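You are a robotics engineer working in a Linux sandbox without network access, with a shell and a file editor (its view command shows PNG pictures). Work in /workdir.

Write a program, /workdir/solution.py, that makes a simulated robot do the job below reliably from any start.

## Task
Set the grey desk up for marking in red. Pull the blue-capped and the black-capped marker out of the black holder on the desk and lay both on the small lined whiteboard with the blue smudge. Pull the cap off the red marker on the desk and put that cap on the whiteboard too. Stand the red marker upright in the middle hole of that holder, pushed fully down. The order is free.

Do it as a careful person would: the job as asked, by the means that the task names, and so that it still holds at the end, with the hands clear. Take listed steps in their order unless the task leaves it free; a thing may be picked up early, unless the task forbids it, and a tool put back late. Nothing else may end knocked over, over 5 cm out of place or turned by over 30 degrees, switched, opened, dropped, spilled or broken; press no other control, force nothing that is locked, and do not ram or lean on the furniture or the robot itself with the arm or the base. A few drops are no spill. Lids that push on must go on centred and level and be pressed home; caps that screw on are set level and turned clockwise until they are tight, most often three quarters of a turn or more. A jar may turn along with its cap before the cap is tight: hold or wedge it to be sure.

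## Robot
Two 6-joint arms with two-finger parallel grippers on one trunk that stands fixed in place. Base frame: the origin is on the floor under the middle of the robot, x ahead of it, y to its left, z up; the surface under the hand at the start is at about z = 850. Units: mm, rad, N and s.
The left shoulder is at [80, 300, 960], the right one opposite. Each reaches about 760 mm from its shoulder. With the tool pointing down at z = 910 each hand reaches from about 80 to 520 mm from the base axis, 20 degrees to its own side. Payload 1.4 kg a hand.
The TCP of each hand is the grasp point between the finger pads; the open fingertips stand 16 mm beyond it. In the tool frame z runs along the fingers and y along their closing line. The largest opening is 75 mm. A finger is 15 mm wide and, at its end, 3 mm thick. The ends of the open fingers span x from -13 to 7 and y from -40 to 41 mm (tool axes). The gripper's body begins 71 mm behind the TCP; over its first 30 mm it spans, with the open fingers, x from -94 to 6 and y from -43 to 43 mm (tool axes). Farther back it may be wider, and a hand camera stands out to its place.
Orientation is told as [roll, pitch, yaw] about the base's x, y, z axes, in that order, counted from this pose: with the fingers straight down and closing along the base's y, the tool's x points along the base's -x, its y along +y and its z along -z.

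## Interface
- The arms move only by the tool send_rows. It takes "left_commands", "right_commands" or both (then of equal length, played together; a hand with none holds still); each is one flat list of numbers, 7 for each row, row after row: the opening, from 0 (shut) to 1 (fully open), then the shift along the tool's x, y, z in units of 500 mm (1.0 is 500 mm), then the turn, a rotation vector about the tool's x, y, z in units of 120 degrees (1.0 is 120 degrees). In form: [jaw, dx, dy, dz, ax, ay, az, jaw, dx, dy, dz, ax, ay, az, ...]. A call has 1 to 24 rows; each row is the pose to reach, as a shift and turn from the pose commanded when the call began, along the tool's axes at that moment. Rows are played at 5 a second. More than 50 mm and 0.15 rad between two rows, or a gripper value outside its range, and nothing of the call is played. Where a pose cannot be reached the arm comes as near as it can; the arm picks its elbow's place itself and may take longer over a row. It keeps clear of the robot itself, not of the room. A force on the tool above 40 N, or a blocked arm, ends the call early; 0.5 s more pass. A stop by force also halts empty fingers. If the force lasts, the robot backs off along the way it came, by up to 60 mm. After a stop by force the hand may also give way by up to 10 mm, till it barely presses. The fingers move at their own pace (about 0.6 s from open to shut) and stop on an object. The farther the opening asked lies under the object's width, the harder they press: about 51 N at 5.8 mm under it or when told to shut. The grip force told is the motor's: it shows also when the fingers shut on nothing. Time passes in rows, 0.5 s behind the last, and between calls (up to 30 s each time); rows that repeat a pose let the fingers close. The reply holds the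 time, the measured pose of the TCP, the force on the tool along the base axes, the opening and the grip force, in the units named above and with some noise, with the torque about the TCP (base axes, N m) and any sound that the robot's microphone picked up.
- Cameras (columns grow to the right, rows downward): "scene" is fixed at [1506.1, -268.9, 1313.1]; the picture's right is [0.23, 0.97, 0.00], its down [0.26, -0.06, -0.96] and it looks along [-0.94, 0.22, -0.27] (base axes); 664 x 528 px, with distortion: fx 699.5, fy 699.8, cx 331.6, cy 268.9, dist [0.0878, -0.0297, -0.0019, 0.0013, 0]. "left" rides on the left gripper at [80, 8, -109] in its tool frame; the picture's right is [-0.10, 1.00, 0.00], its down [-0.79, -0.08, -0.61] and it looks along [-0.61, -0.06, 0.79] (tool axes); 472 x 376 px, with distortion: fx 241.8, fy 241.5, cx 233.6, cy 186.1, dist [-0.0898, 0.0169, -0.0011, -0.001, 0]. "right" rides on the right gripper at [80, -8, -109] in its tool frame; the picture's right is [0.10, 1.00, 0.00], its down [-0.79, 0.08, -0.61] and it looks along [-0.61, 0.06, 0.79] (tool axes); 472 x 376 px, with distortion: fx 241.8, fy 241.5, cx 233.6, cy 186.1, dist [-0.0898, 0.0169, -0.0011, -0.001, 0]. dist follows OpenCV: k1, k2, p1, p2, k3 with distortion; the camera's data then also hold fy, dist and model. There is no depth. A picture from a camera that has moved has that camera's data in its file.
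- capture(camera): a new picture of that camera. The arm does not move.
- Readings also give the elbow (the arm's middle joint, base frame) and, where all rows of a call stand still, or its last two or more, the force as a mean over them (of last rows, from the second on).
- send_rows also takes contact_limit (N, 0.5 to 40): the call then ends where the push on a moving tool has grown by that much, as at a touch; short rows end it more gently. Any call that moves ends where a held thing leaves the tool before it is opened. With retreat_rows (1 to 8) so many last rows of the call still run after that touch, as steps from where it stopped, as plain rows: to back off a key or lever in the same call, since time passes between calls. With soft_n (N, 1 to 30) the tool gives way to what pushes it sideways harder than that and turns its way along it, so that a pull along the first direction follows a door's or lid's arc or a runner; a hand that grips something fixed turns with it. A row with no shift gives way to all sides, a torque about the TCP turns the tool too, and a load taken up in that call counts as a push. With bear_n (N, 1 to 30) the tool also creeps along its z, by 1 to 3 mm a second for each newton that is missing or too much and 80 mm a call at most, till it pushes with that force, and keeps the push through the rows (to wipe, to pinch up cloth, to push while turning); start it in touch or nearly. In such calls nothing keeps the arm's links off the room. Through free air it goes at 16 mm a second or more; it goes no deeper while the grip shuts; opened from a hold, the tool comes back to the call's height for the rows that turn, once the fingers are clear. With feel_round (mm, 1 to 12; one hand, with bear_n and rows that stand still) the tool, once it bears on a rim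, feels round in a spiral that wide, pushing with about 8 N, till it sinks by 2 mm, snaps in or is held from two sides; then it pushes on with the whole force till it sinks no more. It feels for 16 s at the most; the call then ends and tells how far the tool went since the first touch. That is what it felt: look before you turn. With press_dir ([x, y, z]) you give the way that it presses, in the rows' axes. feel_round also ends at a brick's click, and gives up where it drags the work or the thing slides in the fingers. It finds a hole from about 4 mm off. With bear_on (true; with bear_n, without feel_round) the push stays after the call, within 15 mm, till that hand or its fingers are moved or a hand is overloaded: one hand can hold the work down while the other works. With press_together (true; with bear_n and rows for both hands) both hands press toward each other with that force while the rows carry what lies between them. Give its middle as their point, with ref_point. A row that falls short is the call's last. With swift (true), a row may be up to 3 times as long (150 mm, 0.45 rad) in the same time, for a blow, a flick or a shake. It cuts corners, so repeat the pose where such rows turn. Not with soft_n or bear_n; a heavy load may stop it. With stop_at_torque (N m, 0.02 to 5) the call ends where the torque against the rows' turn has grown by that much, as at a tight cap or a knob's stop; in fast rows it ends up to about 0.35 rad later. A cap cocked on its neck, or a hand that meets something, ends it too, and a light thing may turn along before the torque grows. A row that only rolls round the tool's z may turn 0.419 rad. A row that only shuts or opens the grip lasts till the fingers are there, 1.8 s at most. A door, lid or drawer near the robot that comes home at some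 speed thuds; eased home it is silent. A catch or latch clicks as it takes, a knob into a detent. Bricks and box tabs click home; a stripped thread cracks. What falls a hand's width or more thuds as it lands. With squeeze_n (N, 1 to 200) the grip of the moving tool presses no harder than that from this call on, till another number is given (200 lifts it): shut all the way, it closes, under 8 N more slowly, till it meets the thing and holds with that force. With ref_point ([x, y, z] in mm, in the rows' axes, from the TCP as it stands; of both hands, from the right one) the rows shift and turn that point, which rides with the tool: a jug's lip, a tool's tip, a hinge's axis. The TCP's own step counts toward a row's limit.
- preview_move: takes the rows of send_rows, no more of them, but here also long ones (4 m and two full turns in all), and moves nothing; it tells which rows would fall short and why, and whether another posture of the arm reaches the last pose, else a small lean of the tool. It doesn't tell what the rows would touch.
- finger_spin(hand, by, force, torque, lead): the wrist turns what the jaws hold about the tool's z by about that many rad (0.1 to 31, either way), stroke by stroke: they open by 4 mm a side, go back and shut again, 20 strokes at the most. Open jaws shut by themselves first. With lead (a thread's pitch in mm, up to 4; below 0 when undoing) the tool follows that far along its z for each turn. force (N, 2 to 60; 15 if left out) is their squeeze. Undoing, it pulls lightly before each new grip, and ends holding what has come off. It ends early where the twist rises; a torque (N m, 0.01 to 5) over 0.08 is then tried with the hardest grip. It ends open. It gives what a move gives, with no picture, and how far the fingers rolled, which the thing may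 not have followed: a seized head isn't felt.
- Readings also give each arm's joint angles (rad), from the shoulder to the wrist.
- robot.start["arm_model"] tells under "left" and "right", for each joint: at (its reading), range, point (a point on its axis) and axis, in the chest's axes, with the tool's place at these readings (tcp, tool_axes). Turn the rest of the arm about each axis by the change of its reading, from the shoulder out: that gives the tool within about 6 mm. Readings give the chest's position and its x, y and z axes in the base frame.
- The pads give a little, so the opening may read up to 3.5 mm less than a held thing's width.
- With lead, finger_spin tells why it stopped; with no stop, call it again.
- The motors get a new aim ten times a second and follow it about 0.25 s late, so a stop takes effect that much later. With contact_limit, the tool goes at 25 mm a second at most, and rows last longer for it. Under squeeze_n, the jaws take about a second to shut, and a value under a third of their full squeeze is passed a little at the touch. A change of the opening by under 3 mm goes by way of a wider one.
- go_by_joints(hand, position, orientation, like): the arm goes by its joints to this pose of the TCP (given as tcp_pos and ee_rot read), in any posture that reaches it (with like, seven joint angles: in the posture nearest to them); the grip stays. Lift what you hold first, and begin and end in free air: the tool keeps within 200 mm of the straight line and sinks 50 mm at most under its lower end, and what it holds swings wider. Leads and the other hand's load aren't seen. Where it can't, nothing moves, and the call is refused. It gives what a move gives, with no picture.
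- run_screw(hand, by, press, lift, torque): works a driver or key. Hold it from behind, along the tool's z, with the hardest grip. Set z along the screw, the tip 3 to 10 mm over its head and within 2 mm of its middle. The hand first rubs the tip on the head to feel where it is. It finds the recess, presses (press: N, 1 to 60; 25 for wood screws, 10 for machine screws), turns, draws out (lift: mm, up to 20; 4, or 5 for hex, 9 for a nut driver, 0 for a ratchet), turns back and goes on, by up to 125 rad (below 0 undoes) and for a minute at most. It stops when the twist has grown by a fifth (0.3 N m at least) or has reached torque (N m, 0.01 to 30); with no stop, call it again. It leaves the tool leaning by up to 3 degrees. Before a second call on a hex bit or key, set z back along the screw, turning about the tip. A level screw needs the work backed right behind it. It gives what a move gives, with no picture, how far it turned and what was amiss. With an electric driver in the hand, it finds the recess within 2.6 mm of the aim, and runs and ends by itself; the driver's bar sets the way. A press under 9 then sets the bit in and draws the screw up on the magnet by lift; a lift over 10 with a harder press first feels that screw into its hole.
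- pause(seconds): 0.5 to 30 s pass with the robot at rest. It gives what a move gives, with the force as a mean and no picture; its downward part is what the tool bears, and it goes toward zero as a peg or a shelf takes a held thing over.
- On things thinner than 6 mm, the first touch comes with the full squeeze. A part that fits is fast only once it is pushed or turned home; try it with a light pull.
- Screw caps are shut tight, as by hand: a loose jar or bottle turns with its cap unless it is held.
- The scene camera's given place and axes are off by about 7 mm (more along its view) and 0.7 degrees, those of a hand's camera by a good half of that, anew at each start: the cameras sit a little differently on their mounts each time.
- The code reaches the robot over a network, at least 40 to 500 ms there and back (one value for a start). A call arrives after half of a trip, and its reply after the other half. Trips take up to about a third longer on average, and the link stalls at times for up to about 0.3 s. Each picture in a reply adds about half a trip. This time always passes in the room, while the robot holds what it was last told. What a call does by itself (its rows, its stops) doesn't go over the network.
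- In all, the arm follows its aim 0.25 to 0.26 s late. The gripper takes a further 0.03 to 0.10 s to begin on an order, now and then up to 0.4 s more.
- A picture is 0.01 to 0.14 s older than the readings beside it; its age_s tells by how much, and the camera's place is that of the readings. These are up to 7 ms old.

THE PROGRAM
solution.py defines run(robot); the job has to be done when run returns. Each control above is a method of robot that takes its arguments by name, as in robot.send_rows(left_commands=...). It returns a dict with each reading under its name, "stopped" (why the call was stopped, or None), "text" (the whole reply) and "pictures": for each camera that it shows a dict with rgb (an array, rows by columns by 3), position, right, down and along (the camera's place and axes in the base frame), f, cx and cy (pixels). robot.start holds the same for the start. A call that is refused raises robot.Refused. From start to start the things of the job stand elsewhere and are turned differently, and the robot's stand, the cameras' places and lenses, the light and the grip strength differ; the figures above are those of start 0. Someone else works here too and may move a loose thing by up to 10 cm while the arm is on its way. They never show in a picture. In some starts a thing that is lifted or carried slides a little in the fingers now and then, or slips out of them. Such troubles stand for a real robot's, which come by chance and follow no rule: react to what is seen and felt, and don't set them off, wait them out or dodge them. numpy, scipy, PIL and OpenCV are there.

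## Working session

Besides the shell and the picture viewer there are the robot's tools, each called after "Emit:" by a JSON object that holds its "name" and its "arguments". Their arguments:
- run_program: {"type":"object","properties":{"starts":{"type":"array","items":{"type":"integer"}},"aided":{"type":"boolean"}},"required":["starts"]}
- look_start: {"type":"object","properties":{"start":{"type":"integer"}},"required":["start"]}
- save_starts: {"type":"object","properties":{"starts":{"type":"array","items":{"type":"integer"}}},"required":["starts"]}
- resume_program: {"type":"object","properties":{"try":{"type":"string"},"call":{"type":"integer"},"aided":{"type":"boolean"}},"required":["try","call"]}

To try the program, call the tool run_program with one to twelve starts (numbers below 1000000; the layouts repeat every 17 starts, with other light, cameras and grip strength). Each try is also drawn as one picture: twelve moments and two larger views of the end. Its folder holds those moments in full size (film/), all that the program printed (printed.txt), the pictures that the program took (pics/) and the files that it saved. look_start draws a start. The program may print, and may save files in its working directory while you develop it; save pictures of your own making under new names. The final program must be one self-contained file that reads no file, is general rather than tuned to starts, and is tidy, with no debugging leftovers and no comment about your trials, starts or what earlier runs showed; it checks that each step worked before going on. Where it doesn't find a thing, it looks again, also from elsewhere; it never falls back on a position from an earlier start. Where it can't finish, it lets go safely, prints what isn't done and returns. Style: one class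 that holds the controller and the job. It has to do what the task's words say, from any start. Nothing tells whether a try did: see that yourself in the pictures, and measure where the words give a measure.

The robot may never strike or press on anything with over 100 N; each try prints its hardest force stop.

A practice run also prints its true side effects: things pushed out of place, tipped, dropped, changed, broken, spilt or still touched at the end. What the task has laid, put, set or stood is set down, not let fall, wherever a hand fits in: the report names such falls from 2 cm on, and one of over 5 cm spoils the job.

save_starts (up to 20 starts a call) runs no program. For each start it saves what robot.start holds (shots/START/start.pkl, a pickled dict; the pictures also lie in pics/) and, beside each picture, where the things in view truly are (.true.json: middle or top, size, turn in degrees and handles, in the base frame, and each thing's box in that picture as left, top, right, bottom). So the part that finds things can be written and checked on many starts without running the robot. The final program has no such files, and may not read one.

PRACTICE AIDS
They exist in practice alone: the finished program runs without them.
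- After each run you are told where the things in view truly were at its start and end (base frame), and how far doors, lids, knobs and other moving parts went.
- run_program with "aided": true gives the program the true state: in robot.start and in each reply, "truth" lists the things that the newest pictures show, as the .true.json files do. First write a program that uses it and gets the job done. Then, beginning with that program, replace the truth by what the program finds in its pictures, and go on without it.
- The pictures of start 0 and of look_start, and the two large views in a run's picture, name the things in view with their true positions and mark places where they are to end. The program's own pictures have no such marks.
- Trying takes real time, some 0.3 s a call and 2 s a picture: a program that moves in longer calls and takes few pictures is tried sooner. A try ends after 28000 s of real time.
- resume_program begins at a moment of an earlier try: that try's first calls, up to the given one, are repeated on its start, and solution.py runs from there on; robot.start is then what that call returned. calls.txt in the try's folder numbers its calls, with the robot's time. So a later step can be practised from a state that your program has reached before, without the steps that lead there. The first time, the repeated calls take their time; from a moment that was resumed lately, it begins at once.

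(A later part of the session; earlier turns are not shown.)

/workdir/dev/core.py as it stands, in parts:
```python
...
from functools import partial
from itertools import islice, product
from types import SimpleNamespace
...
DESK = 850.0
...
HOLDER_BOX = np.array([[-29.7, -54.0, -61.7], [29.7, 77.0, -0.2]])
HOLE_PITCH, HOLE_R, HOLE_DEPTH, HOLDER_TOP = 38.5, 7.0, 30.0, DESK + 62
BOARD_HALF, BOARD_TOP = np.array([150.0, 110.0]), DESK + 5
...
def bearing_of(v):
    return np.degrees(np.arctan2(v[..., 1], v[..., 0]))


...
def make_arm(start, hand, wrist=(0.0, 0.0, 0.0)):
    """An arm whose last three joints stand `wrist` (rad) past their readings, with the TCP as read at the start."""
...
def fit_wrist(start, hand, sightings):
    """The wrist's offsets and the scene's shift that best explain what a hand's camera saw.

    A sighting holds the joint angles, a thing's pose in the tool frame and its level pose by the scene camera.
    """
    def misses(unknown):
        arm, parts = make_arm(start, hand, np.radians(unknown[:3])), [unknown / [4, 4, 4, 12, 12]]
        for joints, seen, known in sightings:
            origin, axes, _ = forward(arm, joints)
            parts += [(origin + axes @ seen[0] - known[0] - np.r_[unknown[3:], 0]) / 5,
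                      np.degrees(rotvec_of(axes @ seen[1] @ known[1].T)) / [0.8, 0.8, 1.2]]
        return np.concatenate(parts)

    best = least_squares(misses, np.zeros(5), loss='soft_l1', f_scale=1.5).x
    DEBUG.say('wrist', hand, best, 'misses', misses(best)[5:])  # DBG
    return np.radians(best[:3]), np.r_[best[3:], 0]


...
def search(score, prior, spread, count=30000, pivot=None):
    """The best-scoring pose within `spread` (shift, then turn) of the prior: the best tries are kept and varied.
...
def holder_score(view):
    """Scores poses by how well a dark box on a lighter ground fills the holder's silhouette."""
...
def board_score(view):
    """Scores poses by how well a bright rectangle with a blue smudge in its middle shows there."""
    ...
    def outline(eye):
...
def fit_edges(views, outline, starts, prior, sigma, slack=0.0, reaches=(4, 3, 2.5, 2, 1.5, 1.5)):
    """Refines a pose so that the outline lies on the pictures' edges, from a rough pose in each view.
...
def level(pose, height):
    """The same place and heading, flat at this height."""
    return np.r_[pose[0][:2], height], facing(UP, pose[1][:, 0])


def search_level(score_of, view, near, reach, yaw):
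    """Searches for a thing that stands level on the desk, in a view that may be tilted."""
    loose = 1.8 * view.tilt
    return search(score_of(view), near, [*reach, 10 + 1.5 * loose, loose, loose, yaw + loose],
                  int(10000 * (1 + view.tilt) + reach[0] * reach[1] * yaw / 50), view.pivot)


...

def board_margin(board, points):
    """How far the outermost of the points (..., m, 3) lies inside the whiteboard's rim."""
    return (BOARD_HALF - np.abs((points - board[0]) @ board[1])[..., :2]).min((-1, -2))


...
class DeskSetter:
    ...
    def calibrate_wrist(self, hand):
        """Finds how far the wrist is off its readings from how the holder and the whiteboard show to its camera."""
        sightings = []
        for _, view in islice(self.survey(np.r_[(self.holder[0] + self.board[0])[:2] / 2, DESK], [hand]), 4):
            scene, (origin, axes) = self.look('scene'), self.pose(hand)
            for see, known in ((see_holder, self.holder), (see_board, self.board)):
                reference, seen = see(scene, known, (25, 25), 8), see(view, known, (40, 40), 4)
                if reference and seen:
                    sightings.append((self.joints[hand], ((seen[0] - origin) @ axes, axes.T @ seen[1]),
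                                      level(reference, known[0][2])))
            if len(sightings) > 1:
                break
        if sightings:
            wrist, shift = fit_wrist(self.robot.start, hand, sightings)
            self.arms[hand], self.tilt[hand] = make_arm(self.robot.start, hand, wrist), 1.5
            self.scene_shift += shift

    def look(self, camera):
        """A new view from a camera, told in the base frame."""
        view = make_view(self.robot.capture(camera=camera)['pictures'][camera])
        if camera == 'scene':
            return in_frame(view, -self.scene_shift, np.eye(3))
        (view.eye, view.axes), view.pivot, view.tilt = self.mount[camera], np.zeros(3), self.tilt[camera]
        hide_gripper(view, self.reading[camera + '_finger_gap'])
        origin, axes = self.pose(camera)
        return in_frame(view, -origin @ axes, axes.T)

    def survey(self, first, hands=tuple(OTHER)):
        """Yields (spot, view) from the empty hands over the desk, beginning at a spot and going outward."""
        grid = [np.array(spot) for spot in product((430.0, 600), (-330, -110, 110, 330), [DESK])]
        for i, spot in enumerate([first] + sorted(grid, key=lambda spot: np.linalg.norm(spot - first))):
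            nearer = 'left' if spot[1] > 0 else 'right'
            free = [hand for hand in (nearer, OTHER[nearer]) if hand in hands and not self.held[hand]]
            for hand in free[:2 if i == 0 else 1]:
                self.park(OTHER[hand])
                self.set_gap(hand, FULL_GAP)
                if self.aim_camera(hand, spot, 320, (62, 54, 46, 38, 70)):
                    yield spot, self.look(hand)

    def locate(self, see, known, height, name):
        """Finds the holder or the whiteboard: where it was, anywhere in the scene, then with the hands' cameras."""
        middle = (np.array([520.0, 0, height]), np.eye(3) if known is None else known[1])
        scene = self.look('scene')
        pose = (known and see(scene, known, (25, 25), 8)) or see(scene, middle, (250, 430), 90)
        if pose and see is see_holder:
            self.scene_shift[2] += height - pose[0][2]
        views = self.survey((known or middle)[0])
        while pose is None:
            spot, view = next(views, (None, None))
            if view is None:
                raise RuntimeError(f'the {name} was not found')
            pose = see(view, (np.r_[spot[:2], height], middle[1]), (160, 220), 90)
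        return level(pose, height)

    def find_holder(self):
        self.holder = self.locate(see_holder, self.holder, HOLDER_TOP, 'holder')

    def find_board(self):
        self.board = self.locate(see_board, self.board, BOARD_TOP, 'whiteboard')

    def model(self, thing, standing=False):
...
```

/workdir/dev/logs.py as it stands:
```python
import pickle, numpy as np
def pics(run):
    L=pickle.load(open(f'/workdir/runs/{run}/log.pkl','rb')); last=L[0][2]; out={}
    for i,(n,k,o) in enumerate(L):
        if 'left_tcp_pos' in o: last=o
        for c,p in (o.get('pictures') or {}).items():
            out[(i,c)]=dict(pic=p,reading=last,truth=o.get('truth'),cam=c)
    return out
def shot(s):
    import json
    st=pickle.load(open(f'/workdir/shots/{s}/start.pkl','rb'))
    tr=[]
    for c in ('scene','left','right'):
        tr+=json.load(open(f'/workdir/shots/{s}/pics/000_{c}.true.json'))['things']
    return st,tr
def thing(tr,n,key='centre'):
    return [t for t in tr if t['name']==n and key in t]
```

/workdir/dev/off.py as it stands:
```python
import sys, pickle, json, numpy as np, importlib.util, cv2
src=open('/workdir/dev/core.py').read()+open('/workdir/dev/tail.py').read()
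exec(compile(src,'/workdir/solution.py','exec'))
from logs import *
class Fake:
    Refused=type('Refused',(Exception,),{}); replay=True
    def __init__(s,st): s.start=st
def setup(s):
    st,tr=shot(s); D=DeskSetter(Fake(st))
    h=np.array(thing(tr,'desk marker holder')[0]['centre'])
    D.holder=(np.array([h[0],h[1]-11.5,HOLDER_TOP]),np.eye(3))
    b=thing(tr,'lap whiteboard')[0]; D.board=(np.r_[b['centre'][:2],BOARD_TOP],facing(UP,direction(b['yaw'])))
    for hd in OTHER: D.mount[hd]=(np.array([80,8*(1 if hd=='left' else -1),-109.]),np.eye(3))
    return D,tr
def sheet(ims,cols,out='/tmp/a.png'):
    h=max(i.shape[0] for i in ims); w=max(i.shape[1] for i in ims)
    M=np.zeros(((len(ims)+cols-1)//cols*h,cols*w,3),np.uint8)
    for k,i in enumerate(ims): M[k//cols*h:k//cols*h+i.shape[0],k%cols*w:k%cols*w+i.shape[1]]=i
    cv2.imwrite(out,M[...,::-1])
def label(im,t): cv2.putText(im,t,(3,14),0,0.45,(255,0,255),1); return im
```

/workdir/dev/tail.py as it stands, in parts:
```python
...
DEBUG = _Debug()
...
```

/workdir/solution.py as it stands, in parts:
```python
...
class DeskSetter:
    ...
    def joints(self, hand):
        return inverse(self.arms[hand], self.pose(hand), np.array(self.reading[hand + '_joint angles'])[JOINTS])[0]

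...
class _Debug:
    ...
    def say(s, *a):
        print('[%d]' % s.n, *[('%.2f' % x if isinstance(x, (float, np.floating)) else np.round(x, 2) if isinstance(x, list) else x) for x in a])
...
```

View /tmp/a.png

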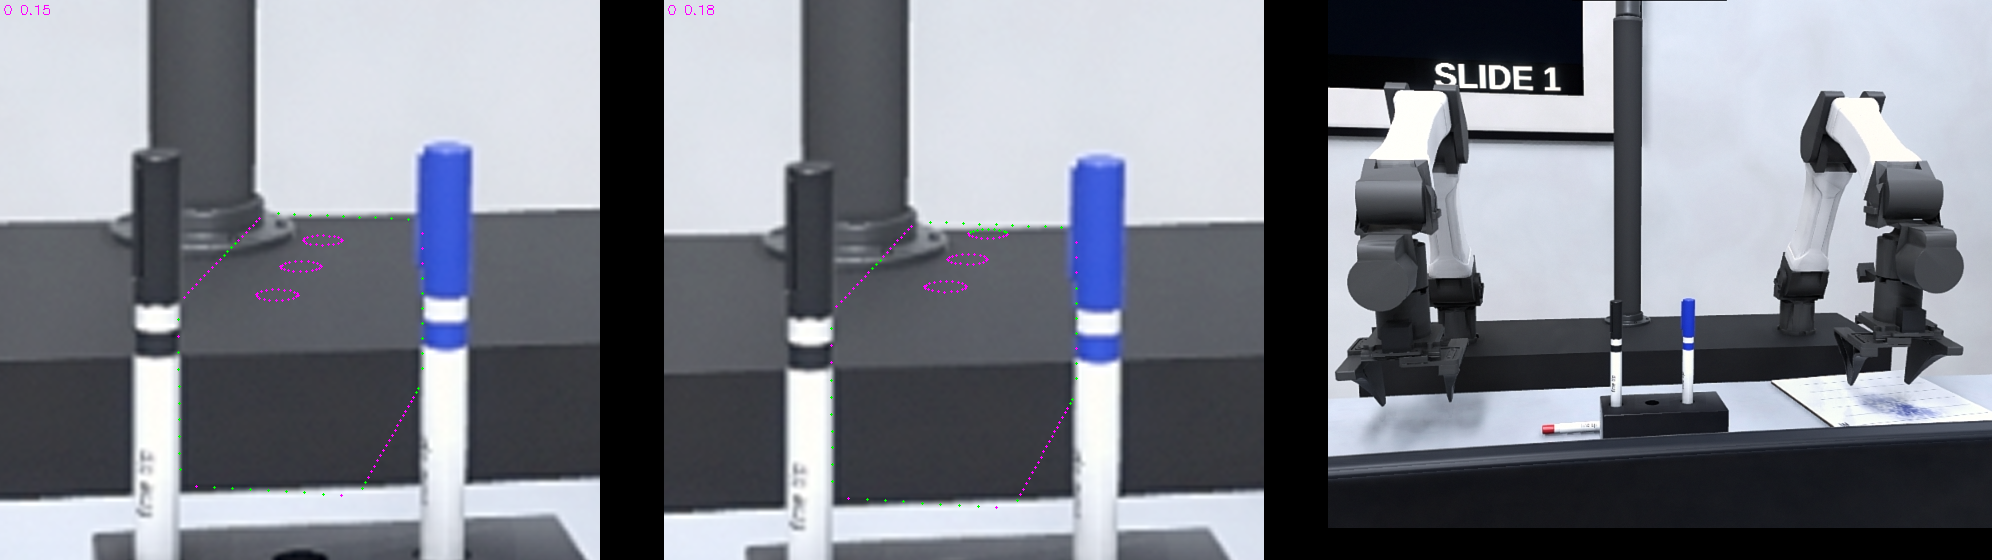

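```bash
cd /workdir/dev; cat > ed.py <<'E'
s=open('/workdir/dev/core.py').read()
def rep(a,b,n=1):
    global s
    assert s.count(a)==n,(a,s.count(a))
    s=s.replace(a,b)
def between(a,b,new):
    """replaces from the start of a up to (not including) b"""
    global s
    assert s.count(a)==1,(a,s.count(a))
    i=s.index(a); j=s.index(b,i+len(a)); s=s[:i]+new+s[j:]
def save(): open('/workdir/dev/core.py','w').write(s)
E
python3 - <<'E'
from ed import *
rep('''def board_margin(board, points):''','''def desk_spots(first):
    """Spots that cover the desk, beginning with this one and going outward."""
    grid = np.array(list(product((430.0, 600), (-330, -110, 110, 330), [DESK])))
    return [first, *grid[np.argsort(np.linalg.norm(grid - first, axis=1))]]


def board_margin(board, points):''')
rep('''        grid = [np.array(spot) for spot in product((430.0, 600), (-330, -110, 110, 330), [DESK])]
        for i, spot in enumerate([first] + sorted(grid, key=lambda spot: np.linalg.norm(spot - first))):
''','''        for i, spot in enumerate(desk_spots(first)):
''')
between('''    def locate(self''','''    def find_holder''','''    def locate(self, see, known, height, name):
        """Finds the holder or the whiteboard: where it was, anywhere in the scene, then with the hands' cameras."""
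        first, axes = known or (np.array([520.0, 0, DESK]), np.eye(3))
        scene = self.look('scene')
        pose = known and see(scene, known, (25, 25), 8)
        looks = chain(product(desk_spots(first), [scene]), self.survey(first))
        while pose is None:
            spot, view = next(looks, (None, None))
            if view is None:
                raise RuntimeError(f'the {name} was not found')
            pose = see(view, (np.r_[spot[:2], height], axes), (130, 140), 90)
        return pose

''')
rep('''        self.holder = self.locate(see_holder, self.holder, HOLDER_TOP, 'holder')
''','''        self.holder = level(self.locate(see_holder, self.holder, HOLDER_TOP, 'holder'), HOLDER_TOP)
''')
rep('''        self.board = self.locate(see_board, self.board, BOARD_TOP, 'whiteboard')
''','''        self.board = level(self.locate(see_board, self.board, BOARD_TOP, 'whiteboard'), BOARD_TOP)
''')
rep("from itertools import islice, product","from itertools import chain, islice, product")
between('''        sightings = []
        for _, view in islice''','''    def look(self''','''        sightings = []
        for _, view in islice(self.survey(np.r_[(self.holder[0] + self.board[0])[:2] / 2, DESK], [hand]), 4):
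            scene, (origin, axes) = self.look('scene'), self.pose(hand)
            for see, known in ((see_holder, self.holder), (see_board, self.board)):
                reference, seen = see(scene, known, (25, 25), 8), see(view, known, (40, 40), 4)
                if reference and seen:
                    sightings.append((self.joints[hand], ((seen[0] - origin) @ axes, axes.T @ seen[1]),
                                      level(reference, known[0][2])))
            wrist, shift = fit_wrist(self.robot.start, hand, sightings)
            self.arms[hand], self.tilt[hand] = make_arm(self.robot.start, hand, wrist), 4.5 / (1 + len(sightings) / 2)
            if len(sightings) > 2:
                self.scene_shift += shift
                break

''')
rep("loss='soft_l1', f_scale=1.5","loss='cauchy', f_scale=2")
save()
E
cat > p2.py <<'E'
from off import *
import time
log=[]; DEBUG.say=lambda *a:log.append(a)
for s in list(range(57))[int(sys.argv[1])::2]:
    D,tr=setup(s); st=D.robot.start; H,B=D.holder,D.board; D.holder=D.board=None
    D.robot.capture=lambda camera:st; D.survey=lambda *a:iter([]); t=time.time(); log.clear()
    try:
        h=D.locate(see_holder,None,HOLDER_TOP,'h'); n=len(log); lh=log[-1]
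        if len(sys.argv)>2: D.scene_shift[2]+=HOLDER_TOP-h[0][2]
        b=D.locate(see_board,None,BOARD_TOP,'b'); lb=log[-1]
        print(s,h[0]-H[0],bearing_of(h[1][:,0]).round(1),n,'%.2f %.2f'%(lh[1],max(lh[2])),'board',b[0]-B[0],((bearing_of(b[1][:,0])-bearing_of(B[1][:,0])+90)%180-90).round(1),len(log)-n,'%.2f %.2f'%lb[1:3],round(time.time()-t,1))
    except RuntimeError as e: print(s,e)
E
export OMP_NUM_THREADS=1; (python3 p2.py 0 > /tmp/o0.txt 2>&1 &  python3 p2.py 1 > /tmp/o1.txt 2>&1; wait); cat /tmp/o0.txt /tmp/o1.txt | sort -n
```

```text
0 [-21.33  11.25   4.91] -2.1 1 0.94 0.52 board [ 55.97 -40.36  47.29] 1.5 1 0.87 0.64 0.8
1 [-13.61  -5.    -9.08] -0.5 1 0.94 0.51 board [ -8.75  -6.95 -11.74] -0.3 1 0.99 0.80 0.9
2 [-0.63 -3.48  0.84] 0.5 1 1.00 0.65 board [ 1.07 -6.51  6.64] 0.5 2 0.93 0.94 1.2
3 [10.08  8.07  4.34] -0.6 1 1.00 0.61 board [12.51  9.48  4.6 ] -0.0 2 0.89 0.86 1.2
4 [-9.25 12.27 -4.57] 0.5 1 1.00 0.61 board [-8.44 13.71 -1.62] 0.2 2 0.96 0.87 1.2
5 [-9.18 -0.49 -6.28] -0.5 1 0.98 0.59 board [-8.94  0.11 -7.46] 0.4 2 0.95 0.87 1.2
6 [-2.4  -1.82 -5.15] 0.4 1 1.00 0.60 board [ 35.   -58.59  15.07] -89.3 1 0.79 0.44 0.8
7 [6.94 1.76 6.65] 0.1 1 1.00 0.63 board [4.83 3.06 8.98] -0.1 2 0.93 0.95 1.2
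8 [-4.5   4.4   1.37] -0.4 1 1.00 0.59 board [1.91 4.87 4.1 ] -0.8 1 0.77 0.97 0.8
9 [ -0.25   6.44 -13.3 ] -1.2 1 1.00 0.53 board [17.4  -5.21  3.07] 2.3 1 0.92 0.70 0.8
10 [-1.26  2.16 -2.99] -1.4 1 0.94 0.54 board [7.83 2.45 2.04] 0.0 1 0.91 0.95 0.8
11 [-4.45  5.88 -0.08] -0.7 1 1.00 0.56 board [-3.12  7.95  0.56] -0.5 2 0.93 0.95 1.3
12 [-23.17  -7.15   4.53] 0.1 1 1.00 0.64 board [ 27.69 -59.36  22.45] -0.7 1 0.75 0.44 0.8
13 [6.27 3.5  0.13] -0.2 1 1.00 0.66 board [ 7.71  5.22 -2.41] -0.4 2 0.80 0.87 1.2
14 [-17.07  -1.36   6.72] 0.2 1 1.00 0.61 board [ 19.05 -23.66  22.79] -0.7 1 0.93 0.67 0.8
15 [-8.54  4.22  4.11] -0.1 1 0.94 0.50 board [-3.13  1.47 10.64] 0.3 1 0.97 0.82 0.9
16 [ 24.25 -20.57 -13.89] 1.7 1 1.00 0.64 board [ 11.5  -22.83 -18.06] 0.9 2 1.00 0.97 1.2
17 [-3.76 12.82  0.48] -0.7 1 1.00 0.61 board [ 54.26 -45.03  19.52] 81.8 1 0.78 0.38 0.9
18 [4.48 1.72 2.19] -0.4 1 1.00 0.59 board [6.43 2.93 2.89] -0.3 1 1.00 0.90 0.8
19 [-4.45 -8.51 12.98] 0.8 1 1.00 0.56 board [ 24.11 -17.15  19.66] 2.5 2 0.89 0.75 1.3
20 [-12.64   3.09  -3.09] -0.2 1 0.94 0.59 board [ 28.53 -45.06  14.38] -0.1 1 0.86 0.44 0.8
21 [ -5.69 -14.82   2.69] -0.2 1 1.00 0.57 board [-27.23 -23.85 -11.08] -0.7 1 0.78 0.53 0.8
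22 [-11.91   5.32  -1.87] -1.1 1 1.00 0.61 board [-12.61   5.39  -2.93] 0.7 2 1.00 0.78 1.2
23 [-10.17  -4.43  -5.89] 0.6 1 1.00 0.61 board [ 14.43 -45.54   7.98] 0.3 1 0.83 0.58 0.9
24 [-5.05  2.93  1.27] -0.8 1 1.00 0.64 board [-3.19  5.23 -1.18] -1.1 2 0.95 0.93 1.2
25 [ -5.41   2.83 -12.99] -0.4 1 1.00 0.62 board [ -1.     4.86 -14.  ] -0.7 2 1.00 0.95 1.2
26 [17.27 -2.09  8.44] 0.3 1 1.00 0.57 board [17.14 -2.1   9.52] 0.6 1 0.97 0.88 0.9
27 [-13.45   4.14   1.68] 1.4 1 0.95 0.56 board [ 21.9  -14.38  15.11] 68.7 1 0.90 0.48 0.8
28 [-4.95  1.18 -1.4 ] 3.2 1 1.00 0.52 board [-3.65  3.   -0.94] -0.1 2 0.98 0.93 1.2
29 [-8.24  1.17  8.27] -0.1 1 0.98 0.59 board [ 27.45 -41.96  21.4 ] 0.4 1 0.75 0.47 0.8
30 [-8.25 -1.13 -1.84] -1.8 1 0.97 0.54 board [  8.74 -12.17  10.98] 1.1 2 0.71 0.67 1.2
31 [-12.75  -4.51  21.53] 0.3 1 1.00 0.57 board [-21.61 -29.54  23.15] 1.8 1 0.87 0.53 0.8
32 [-9.13  7.95 -7.06] 0.6 1 0.94 0.59 board [-10.59   8.37  -8.32] 0.1 1 0.95 0.82 0.8
33 [-13.53   2.18   1.26] 0.4 1 0.94 0.56 board [-12.99   2.73   3.71] 0.0 2 0.93 0.94 1.1
34 [ -0.03 -15.82  -2.43] 0.0 1 1.00 0.56 board [ 44.79 -55.84  26.64] 0.4 1 0.88 0.59 0.8
35 [-8.24  0.32 -8.79] -0.1 1 1.00 0.60 board [-8.55  1.44 -6.97] 0.1 1 1.00 0.96 0.8
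36 [ 6.79 -9.36 -1.96] 0.8 1 1.00 0.60 board [ 1.59 -9.65 -3.2 ] 1.0 2 1.00 0.80 1.2
37 [ 1.84  6.57 -6.14] -0.3 1 0.94 0.54 board [23.47 -5.96  9.51] 0.8 2 0.89 0.62 1.2
38 [-10.94  -7.51  -6.64] 0.4 1 1.00 0.57 board [ -1.16 -33.01   0.65] -0.5 1 0.80 0.46 0.8
39 [ -6.02  -9.67 -13.96] 0.6 1 1.00 0.65 board [ -1.86 -22.   -15.43] 1.3 2 0.95 0.80 1.2
40 [-0.84 -1.83 -9.38] 0.1 1 1.00 0.61 board [ 24.79 -43.06   7.24] 0.1 1 0.86 0.61 0.8
41 the b was not found
42 [ 2.84  8.55 -8.96] -0.3 1 1.00 0.60 board [100.04 -30.39  35.17] -0.5 1 0.74 0.49 0.8
43 [ -3.1  -10.31 -14.08] 1.4 1 1.00 0.58 board [ -1.03  -9.68 -13.56] 0.8 1 1.00 0.95 0.8
44 [ 9.49 -9.68 10.13] 0.2 1 1.00 0.65 board [ 3.74 -9.68  8.32] 0.9 1 1.00 0.89 0.7
45 [15.42  6.74 -3.99] -1.1 1 1.00 0.51 board [18.35  9.77 -9.16] -1.1 2 0.93 0.89 1.2
46 [-13.32  -1.71  -6.38] -0.2 1 0.94 0.53 board [ 26.01 -50.71  13.1 ] -1.5 1 0.80 0.51 0.8
47 [ 2.31 -0.57 -9.61] 0.2 1 0.94 0.54 board [ 58.26 -57.75  37.11] 0.9 5 0.77 0.43 2.2
48 [-11.82   5.07   1.8 ] -0.4 1 1.00 0.55 board [ 38.67 -31.58  32.73] -0.3 1 0.87 0.52 0.8
49 [ 0.39 -1.76  0.64] -0.2 1 0.89 0.49 board [-4.4  -0.55 -1.44] -0.2 1 0.93 0.78 0.8
50 [-18.94  -1.08   1.42] 0.5 1 0.99 0.63 board [-19.65  -0.15   1.98] -0.1 2 0.93 0.80 1.2
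51 [-0.82 -9.45  9.85] 0.1 1 1.00 0.60 board [ 42.55 -41.57  31.33] 1.3 1 0.91 0.56 0.7
52 [ 8.75 -5.28 -0.06] -0.3 1 1.00 0.63 board [ 5.75 -4.59 -1.92] 0.2 1 1.00 0.93 0.8
53 [-11.54 -11.77   1.6 ] -0.1 1 1.00 0.63 board [ -51.3  -150.99   10.78] 86.6 1 0.64 0.35 0.8
54 [-8.17 -2.1  -8.12] -1.0 1 1.00 0.57 board [ 45.59 -52.8   16.  ] -1.3 1 0.81 0.46 0.8
55 [ -6.1  -14.82   5.99] 1.3 1 0.94 0.60 board [ -5.67 -22.41  15.38] 2.6 1 1.00 0.89 0.7
56 [-3.82 -1.98 -1.33] -0.1 1 1.00 0.58 board [-7.15 -1.96 -0.15] 0.8 2 0.97 0.73 1.1
```

```bash
cd /workdir/dev; python3 - <<'E'
from ed import *
between('''def search_level(''','''def desk_spots(''','''def fit_level(view, score, outline, near, reach, yaw, twin=None):
    """The best pose of a thing that stands level, within `reach` and `yaw` of `near`, and its merit (0 to 1).

    A wide reach is searched tile by tile. `twin` is the middle about which the thing may be turned end for end.
    """
    loose, tiles, best = 1.8 * view.tilt, np.ceil(np.divide(reach, 130)), (None, 0.0)
    tile = reach / tiles
    for steps in product(*(np.arange(1 - count, count, 2) for count in tiles)):
        pose, mark = search(score, (near[0] + np.r_[steps * tile, 0], near[1]),
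                            [*tile, 10 + 2 * loose, loose, loose, yaw + loose],
                            int(10000 * (1 + view.tilt) + tile.prod() * yaw / 50), view.pivot)
        starts = [pose] if twin is None or yaw < 90 else [pose, (pose[0] + 2 * pose[1] @ twin, pose[1] * [-1, -1, 1])]
        for start in starts if mark > max(best[1], 0.5) else []:
            fit = fit_edges([view], outline, [start], level(start, near[0][2]), [99, 99, 12, view.tilt, view.tilt, 30],
                            reaches=(6, 4, 3, 2.5, 2, 1.5, 1.5))
            best = max(best, (fit.pose, mark * fit.match), key=lambda entry: entry[1])
    DEBUG.say(outline.__name__[:6], best[1], *([best[0][0], bearing_of(best[0][1][:, 0])] if best[0] else []))  # DBG
    return best


def see_holder(view, near, reach, yaw, sure=False):
    """The holder's pose in a view, or None if it doesn't show there."""
    pose, merit = fit_level(view, holder_score(view), holder_outline, near, reach, yaw, HOLDER_BOX.mean(0) * [0, 1, 0])
    return pose if merit > (0.45 if sure else 0.3) else None


def see_board(view, near, reach, yaw, sure=False):
    """The whiteboard's pose in a view, or None if it doesn't show there."""
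    pose, merit = fit_level(view, board_score(view), board_outline, near, reach, yaw)
    return pose if merit > (0.62 if sure else 0.3) else None


''')
between('''def desk_spots(''','''def board_margin''','')
rep('''        for i, spot in enumerate(desk_spots(first)):
''','''        grid = np.array(list(product((430.0, 600), (-330, -110, 110, 330), [DESK])))
        for i, spot in enumerate([first, *grid[np.argsort(np.linalg.norm(grid - first, axis=1))]]):
''')
between('''    def locate(self''','''    def find_holder''','''    def locate(self, see, known, height, name):
        """Finds the holder or the whiteboard: where it was, anywhere in the scene, then with the hands' cameras."""
        middle = np.array([520.0, 0, height]), np.eye(3) if known is None else known[1]
        scene = self.look('scene')
        pose = (known and see(scene, known, (25, 25), 8, sure=True)) or see(scene, middle, (250, 430), 90)
        views = self.survey((known or middle)[0])
        while pose is None:
            spot, view = next(views, (None, None))
            if view is None:
                raise RuntimeError(f'the {name} was not found')
            pose = see(view, (np.r_[spot[:2], height], middle[1]), (160, 220), 90)
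        return pose

''')
rep("from itertools import chain, islice, product","from itertools import islice, product")
save()
E
sed -i "s/'%.2f %.2f'%(lh\[1\],max(lh\[2\]))/'%.2f'%lh[1]/; s/'%.2f %.2f'%lb\[1:3\]/'%.2f'%lb[1]/; s/,n,'%/,'%/; s/len(log)-n,//" p2.py
export OMP_NUM_THREADS=1; (python3 p2.py 0 > /tmp/o0.txt 2>&1 &  python3 p2.py 1 > /tmp/o1.txt 2>&1; wait); cat /tmp/o0.txt /tmp/o1.txt | sort -n | awk '{gsub(/\.[0-9][0-9] /," "); print}' | head -0; cat /tmp/o0.txt /tmp/o1.txt | sort -n | sed 's/  */ /g'
```

```text
0 [-18.5 10.45 6.21] 0.7 0.58 board [-21.48 12.45 8.36] 0.3 0.92 5.0
1 [-11.18 -5.82 -7.55] 0.1 0.49 board [ -1.04 -15.13 -3.5 ] 0.8 0.67 5.3
2 [-0.62 -3.48 0.85] 0.5 0.65 board [ 1.03 -6.48 6.62] 0.5 0.86 5.2
3 [10.08 8.07 4.34] -0.6 0.61 board [12.42 9.52 4.54] -0.1 0.82 5.2
4 [-9.26 12.27 -4.57] 0.5 0.61 board [-7.6 13.45 -1.3 ] 0.2 0.82 5.0
5 [-9.19 -0.49 -6.28] -0.5 0.58 board [-8.01 -0.31 -7.02] 0.4 0.82 4.9
6 [-2.4 -1.83 -5.15] 0.4 0.60 board [-0.97 -2.12 -4.22] 0.5 0.73 5.0
7 [6.93 1.76 6.65] 0.1 0.63 board [4.84 3.06 8.98] -0.1 0.88 4.9
8 [-4.52 4.4 1.36] -0.4 0.59 board [1.77 4.94 4.02] -0.8 0.93 5.0
9 [ 0.9 6.61 -12.64] 0.5 0.59 board [ -2.2 7.13 -13.92] 0.4 0.89 5.2
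10 [-1.2 2.15 -2.94] -1.4 0.51 board [7.84 2.45 2.06] 0.0 0.94 5.3
11 [-4.45 5.88 -0.07] -0.7 0.56 board [-3.22 7.99 0.51] -0.5 0.87 5.1
12 [-23.14 -7.15 4.55] 0.1 0.64 board [-22.43 -7.12 6.22] -0.2 0.90 5.5
13 [6.23 3.53 0.11] -0.2 0.66 board [ 6.44 6.11 -3.05] -0.3 0.86 5.5
14 [-17.06 -1.36 6.72] 0.2 0.61 board [-18.57 -2.22 4.05] 0.7 0.90 5.1
15 [-8.35 4.17 4.25] -0.1 0.47 board [-3.18 1.49 10.6 ] 0.3 0.78 5.3
16 [ 24.26 -20.56 -13.88] 1.7 0.64 board [ 11.57 -22.84 -18.04] 0.9 0.96 4.9
17 [-3.79 12.83 0.46] -0.7 0.61 board [-1.94 14.94 -0.64] -0.2 0.87 5.1
18 [4.49 1.72 2.2 ] -0.4 0.59 board [6.44 2.93 2.89] -0.3 0.88 5.1
19 [-4.53 -8.48 12.95] 0.8 0.56 board [-14.23 -8.03 12.62] -0.2 0.82 5.1
20 [-12.85 3.13 -3.21] -0.2 0.56 board [-10.49 3.29 -0.4 ] 0.4 0.87 4.7
21 [ -5.71 -14.83 2.68] -0.2 0.57 board [ -2.91 -12.84 4.59] 0.3 0.93 5.0
22 [-11.89 5.31 -1.87] -1.1 0.61 board [-12.62 5.52 -3.1 ] 0.6 0.72 5.0
23 [-10.16 -4.43 -5.88] 0.6 0.61 board [-10.61 -3.73 -6.01] 0.8 0.90 5.3
24 [-5.06 2.93 1.26] -0.8 0.64 board [-3.29 5.25 -1.22] -1.1 0.89 5.5
25 [ -5.41 2.83 -12.98] -0.4 0.62 board [ -1.08 4.87 -14.04] -0.7 0.94 4.8
26 [17.26 -2.09 8.44] 0.3 0.57 board [17.27 -2.14 9.59] 0.6 0.82 5.0
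27 [-13.28 4.08 1.76] 1.4 0.53 board [-12.92 2.18 4.49] 1.0 0.77 4.9
28 [-4.93 1.18 -1.39] 3.2 0.52 board [-3.58 3. -0.92] -0.1 0.89 5.1
29 [-8.23 1.17 8.28] -0.1 0.58 board [-8.84 2.04 9.95] -0.1 0.91 5.1
30 [-8.38 -1.11 -1.9 ] -1.7 0.51 board [-1.52 -1.99 1.76] 0.0 0.82 5.0
31 [-12.8 -4.51 21.5 ] 0.3 0.57 board [-15.27 -4.29 27.04] 0.9 0.89 4.9
32 [-9.17 7.95 -7.09] 0.6 0.56 board [-10.88 8.45 -8.47] 0.1 0.77 4.8
33 [-13.5 2.17 1.28] 0.4 0.53 board [-12.93 2.72 3.72] -0.0 0.86 5.1
34 [ 0.17 -15.78 -2.29] -0.0 0.56 board [ -0.66 -15.77 -3.8 ] 0.8 0.93 4.9
35 [-8.23 0.32 -8.78] -0.1 0.60 board [-8.57 1.44 -6.98] 0.1 0.93 5.2
36 [ 6.78 -9.37 -1.96] 0.7 0.60 board [ 1.04 -9.51 -3.57] 0.9 0.75 4.9
37 [ 1.82 6.58 -6.16] -0.3 0.51 board [ 7.53 8.11 -4.83] -0.4 0.85 5.1
38 [-10.96 -7.51 -6.65] 0.4 0.57 board [-13.15 -7.63 -5.71] 1.1 0.80 5.2
39 [ -6.38 -9.45 -14.17] 0.6 0.65 board [ -2.57 -21.09 -15.91] 1.3 0.75 5.0
40 [-0.88 -1.84 -9.4 ] 0.1 0.61 board [-0.54 -0.41 -7.82] 0.7 0.92 5.3
41 [ 5.55 0.05 -12.31] -0.1 0.65 board [ 10.5 -2.36 -14.16] -0.3 0.61 5.1
42 [ 3.06 8.56 -8.88] -0.3 0.60 board [ 3.53 9.23 -8.32] -0.5 0.86 4.9
43 [ -3.09 -10.31 -14.08] 1.5 0.58 board [ -0.89 -9.67 -13.54] 0.8 0.93 4.8
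44 [ 9.51 -9.67 10.14] 0.2 0.65 board [ 3.65 -9.66 8.27] 0.9 0.87 4.9
45 [15.43 6.74 -3.98] -1.1 0.51 board [18.27 9.78 -9.19] -1.1 0.82 5.1
46 [-13.24 -1.73 -6.33] -0.2 0.50 board [-6.63 -2.15 2.16] -0.3 0.93 4.9
47 [ 2.25 -0.55 -9.65] 0.2 0.51 board [ 4.62 -1.91 -9.93] 0.3 0.83 5.1
48 [-11.79 5.06 1.82] -0.4 0.55 board [-8.26 5.6 2.49] 0.1 0.89 4.7
49 [ 0.44 -1.76 0.66] -0.1 0.44 board [-4.45 -0.57 -1.46] -0.2 0.71 4.9
50 [-18.92 -1.09 1.43] 0.5 0.62 board [-19.81 -0.09 1.94] -0.1 0.73 4.8
51 [-0.85 -9.44 9.83] 0.1 0.60 board [-2.17 -9.68 8.39] 0.7 0.89 4.9
52 [ 8.74 -5.28 -0.06] -0.3 0.63 board [ 5.78 -4.58 -1.93] 0.1 0.91 4.5
53 [-11.53 -11.77 1.61] -0.1 0.63 board [-19.35 -11.11 -4.44] 0.5 0.89 4.5
54 [-8.18 -2.1 -8.13] -1.0 0.57 board [-6.39 -1.28 -8.38] 0.3 0.88 4.7
55 [ -6.18 -14.81 5.93] 1.2 0.57 board [-13.03 -14.44 4.67] 1.1 0.95 4.5
56 [-3.84 -1.99 -1.34] -0.1 0.58 board [-5.76 -0.52 -3.29] 0.1 0.87 4.6
```

```bash
cd /workdir/runs; grep -h 'lying' 01[12]_*/printed.txt | awk '{print $3,$4,$5}' | sort | awk '{a[$1]=a[$1]" "$2"/"$3} END{for(k in a) print k,a[k]}'; grep -h ' grip ' 01[12]_*/printed.txt | awk '{print $3,$4,$5}' | sort | awk '{a[$1]=a[$1]" "$2"/"$3} END{for(k in a) print k,a[k]}'; grep -h 'close_in' 01[12]_*/printed.txt | awk '{print $3,$4,$5}' | sort | awk '{a[$1]=a[$1]" "$2"/"$3} END{for(k in a) print k,a[k]}';  grep -h 'sight' 01[12]_*/printed.txt | awk '{printf "%s:%s/%s ", $3,$4,$5}'
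```

```text
cap  0.97/0.99 1.00/0.77 1.00/0.77 1.00/0.80 1.00/0.83 1.00/0.84 1.00/0.85 1.00/0.92
red  0.98/0.75 0.98/0.77 0.98/0.77 0.98/0.78 0.98/0.79 0.98/0.79 0.98/0.80 0.99/0.77 0.99/0.79
black  0.73/0.17 0.75/0.16 0.76/0.11 0.76/0.26 0.76/0.28 0.79/0.20 0.80/0.33 0.80/0.33 0.81/0.22 0.81/0.22 0.81/0.30 0.82/0.21 0.82/0.24 0.82/0.26 0.82/0.27 0.82/0.37 0.83/0.31 0.83/0.32 0.84/0.21 0.84/0.35 0.87/0.23 0.88/0.31 0.88/0.33 0.89/0.24 0.94/0.81 0.95/0.86 0.96/0.86 0.97/0.89 0.98/0.57 0.98/0.81 0.99/0.77 0.99/0.79
blue  0.00/0.01 0.00/0.02 0.00/0.05 0.32/0.10 0.34/0.10 0.35/0.06 0.58/0.35 0.68/0.24 0.71/0.39 0.97/0.77 0.98/0.87 0.99/0.63 0.99/0.64 0.99/0.77 1.00/0.61 1.00/0.72 1.00/0.89
cap  0.94/0.43 0.95/0.26 0.97/0.16 0.97/0.59 0.98/0.23 0.98/0.33 0.98/0.40 0.98/0.44 0.98/0.45 0.98/0.45 0.98/0.48 0.98/0.52 0.98/0.53 0.98/0.53 0.98/0.56 0.98/0.57 0.98/0.59 0.98/0.68
red  0.70/0.10 0.92/0.58 0.93/0.65 0.94/0.65 0.95/0.60 0.95/0.63 0.95/0.66 0.96/0.60 0.96/0.62 0.96/0.65 0.97/0.52 0.97/0.63 0.97/0.65 0.97/0.65 0.97/0.65 0.97/0.66 0.97/0.66 0.97/0.68 0.97/0.70 0.97/0.71 0.97/0.72 0.97/0.74 0.98/0.60 0.98/0.61 0.98/0.62 0.98/0.63 0.98/0.71 0.99/0.61 0.99/0.72 0.99/0.72
black  0.75/0.79 0.75/0.80 0.76/0.31 0.76/0.47 0.77/0.42 0.80/0.09 0.80/0.24 0.80/0.50 0.83/0.27 0.83/0.29 0.83/0.77 0.84/0.16 0.84/0.27 0.84/0.47 0.84/0.50 0.85/0.37 0.85/0.41 0.85/0.47 0.85/0.63
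blue  0.71/0.17 0.74/0.06 0.77/0.56 0.78/0.34 0.78/0.60 0.78/0.62 0.81/0.33 0.82/0.24 0.86/0.30 0.87/0.56 0.88/0.59 0.90/0.65 0.91/0.61 0.92/0.26 0.92/0.38 0.92/0.63 0.92/0.64 0.98/0.43
red  0.84/0.40 0.84/0.48 0.84/0.48 0.84/0.48 0.84/0.50 0.84/0.54 0.84/0.56 0.84/0.58 0.84/0.61 0.84/0.70 0.84/0.75 0.84/0.76 0.84/0.78 0.84/0.79 0.84/0.80 0.84/0.81 0.84/0.82 0.84/0.82 0.85/0.84 0.86/0.87 0.91/0.85 0.97/0.85 0.99/0.56 1.00/0.50 1.00/0.57 1.00/0.58 1.00/0.59 1.00/0.59 1.00/0.60 1.00/0.60 1.00/0.61 1.00/0.70 1.00/0.74 1.00/0.76 1.00/0.76 1.00/0.77 1.00/0.78 1.00/0.78 1.00/0.78 1.00/0.78 1.00/0.79 1.00/0.79 1.00/0.80 1.00/0.81 1.00/0.81
black  0.41/0.11 0.54/0.28 0.62/0.21 0.73/0.20 0.74/0.14 0.74/0.18 0.74/0.19 0.74/0.21 0.75/0.15 0.75/0.24 0.76/0.11 0.76/0.22 0.78/0.24 0.79/0.29 0.86/0.23 0.86/0.33 0.87/0.27 0.91/0.52 0.91/0.63 0.93/0.63 0.95/0.65 0.96/0.57 0.96/0.61 0.96/0.62 0.97/0.67 0.97/0.69 0.98/0.65 0.98/0.70 0.98/0.76 0.98/0.83 0.99/0.65 0.99/0.69 0.99/0.76 0.99/0.77 0.99/0.80 1.00/0.65 1.00/0.70 1.00/0.71 1.00/0.73 1.00/0.77 1.00/0.77
blue  0.62/0.20 0.63/0.14 0.63/0.14 0.67/0.43 0.68/0.02 0.69/0.42 0.96/0.86 0.97/0.49 0.97/0.76 0.97/0.81 0.98/0.48 0.98/0.59 0.98/0.68 0.98/0.78 0.98/0.79 0.99/0.54 0.99/0.57 0.99/0.58 0.99/0.61 0.99/0.63 0.99/0.72 0.99/0.77 0.99/0.77 0.99/0.81 1.00/0.57 1.00/0.60 1.00/0.60 1.00/0.61 1.00/0.63 1.00/0.65 1.00/0.67 1.00/0.68 1.00/0.70 1.00/0.71 1.00/0.72 1.00/0.74 1.00/0.74
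2:0.98/0.64 2:1.00/0.69 2:1.00/0.50 2:1.00/0.75 2:1.00/0.73 2:1.00/0.72 2:1.00/0.56 2:1.00/0.69 2:0.99/0.71 2:0.99/0.76 2:1.00/0.55 2:1.00/0.72 2:0.99/0.75 2:0.99/0.56 2:0.99/0.63 2:0.99/0.55 2:0.97/0.47 2:0.47/0.13 2:0.88/0.67 2:0.99/0.74 2:0.99/0.70 2:1.00/0.58 2:1.00/0.88 2:0.99/0.66 2:0.99/0.65 2:0.97/0.39 2:0.97/0.68 2:0.99/0.75 2:0.99/0.75 2:0.99/0.77 2:1.00/0.64 2:1.00/0.85 2:1.00/0.59 2:1.00/0.61 2:1.00/0.49 2:1.00/0.64 2:0.98/0.58 2:0.98/0.47 2:0.97/0.51 
```

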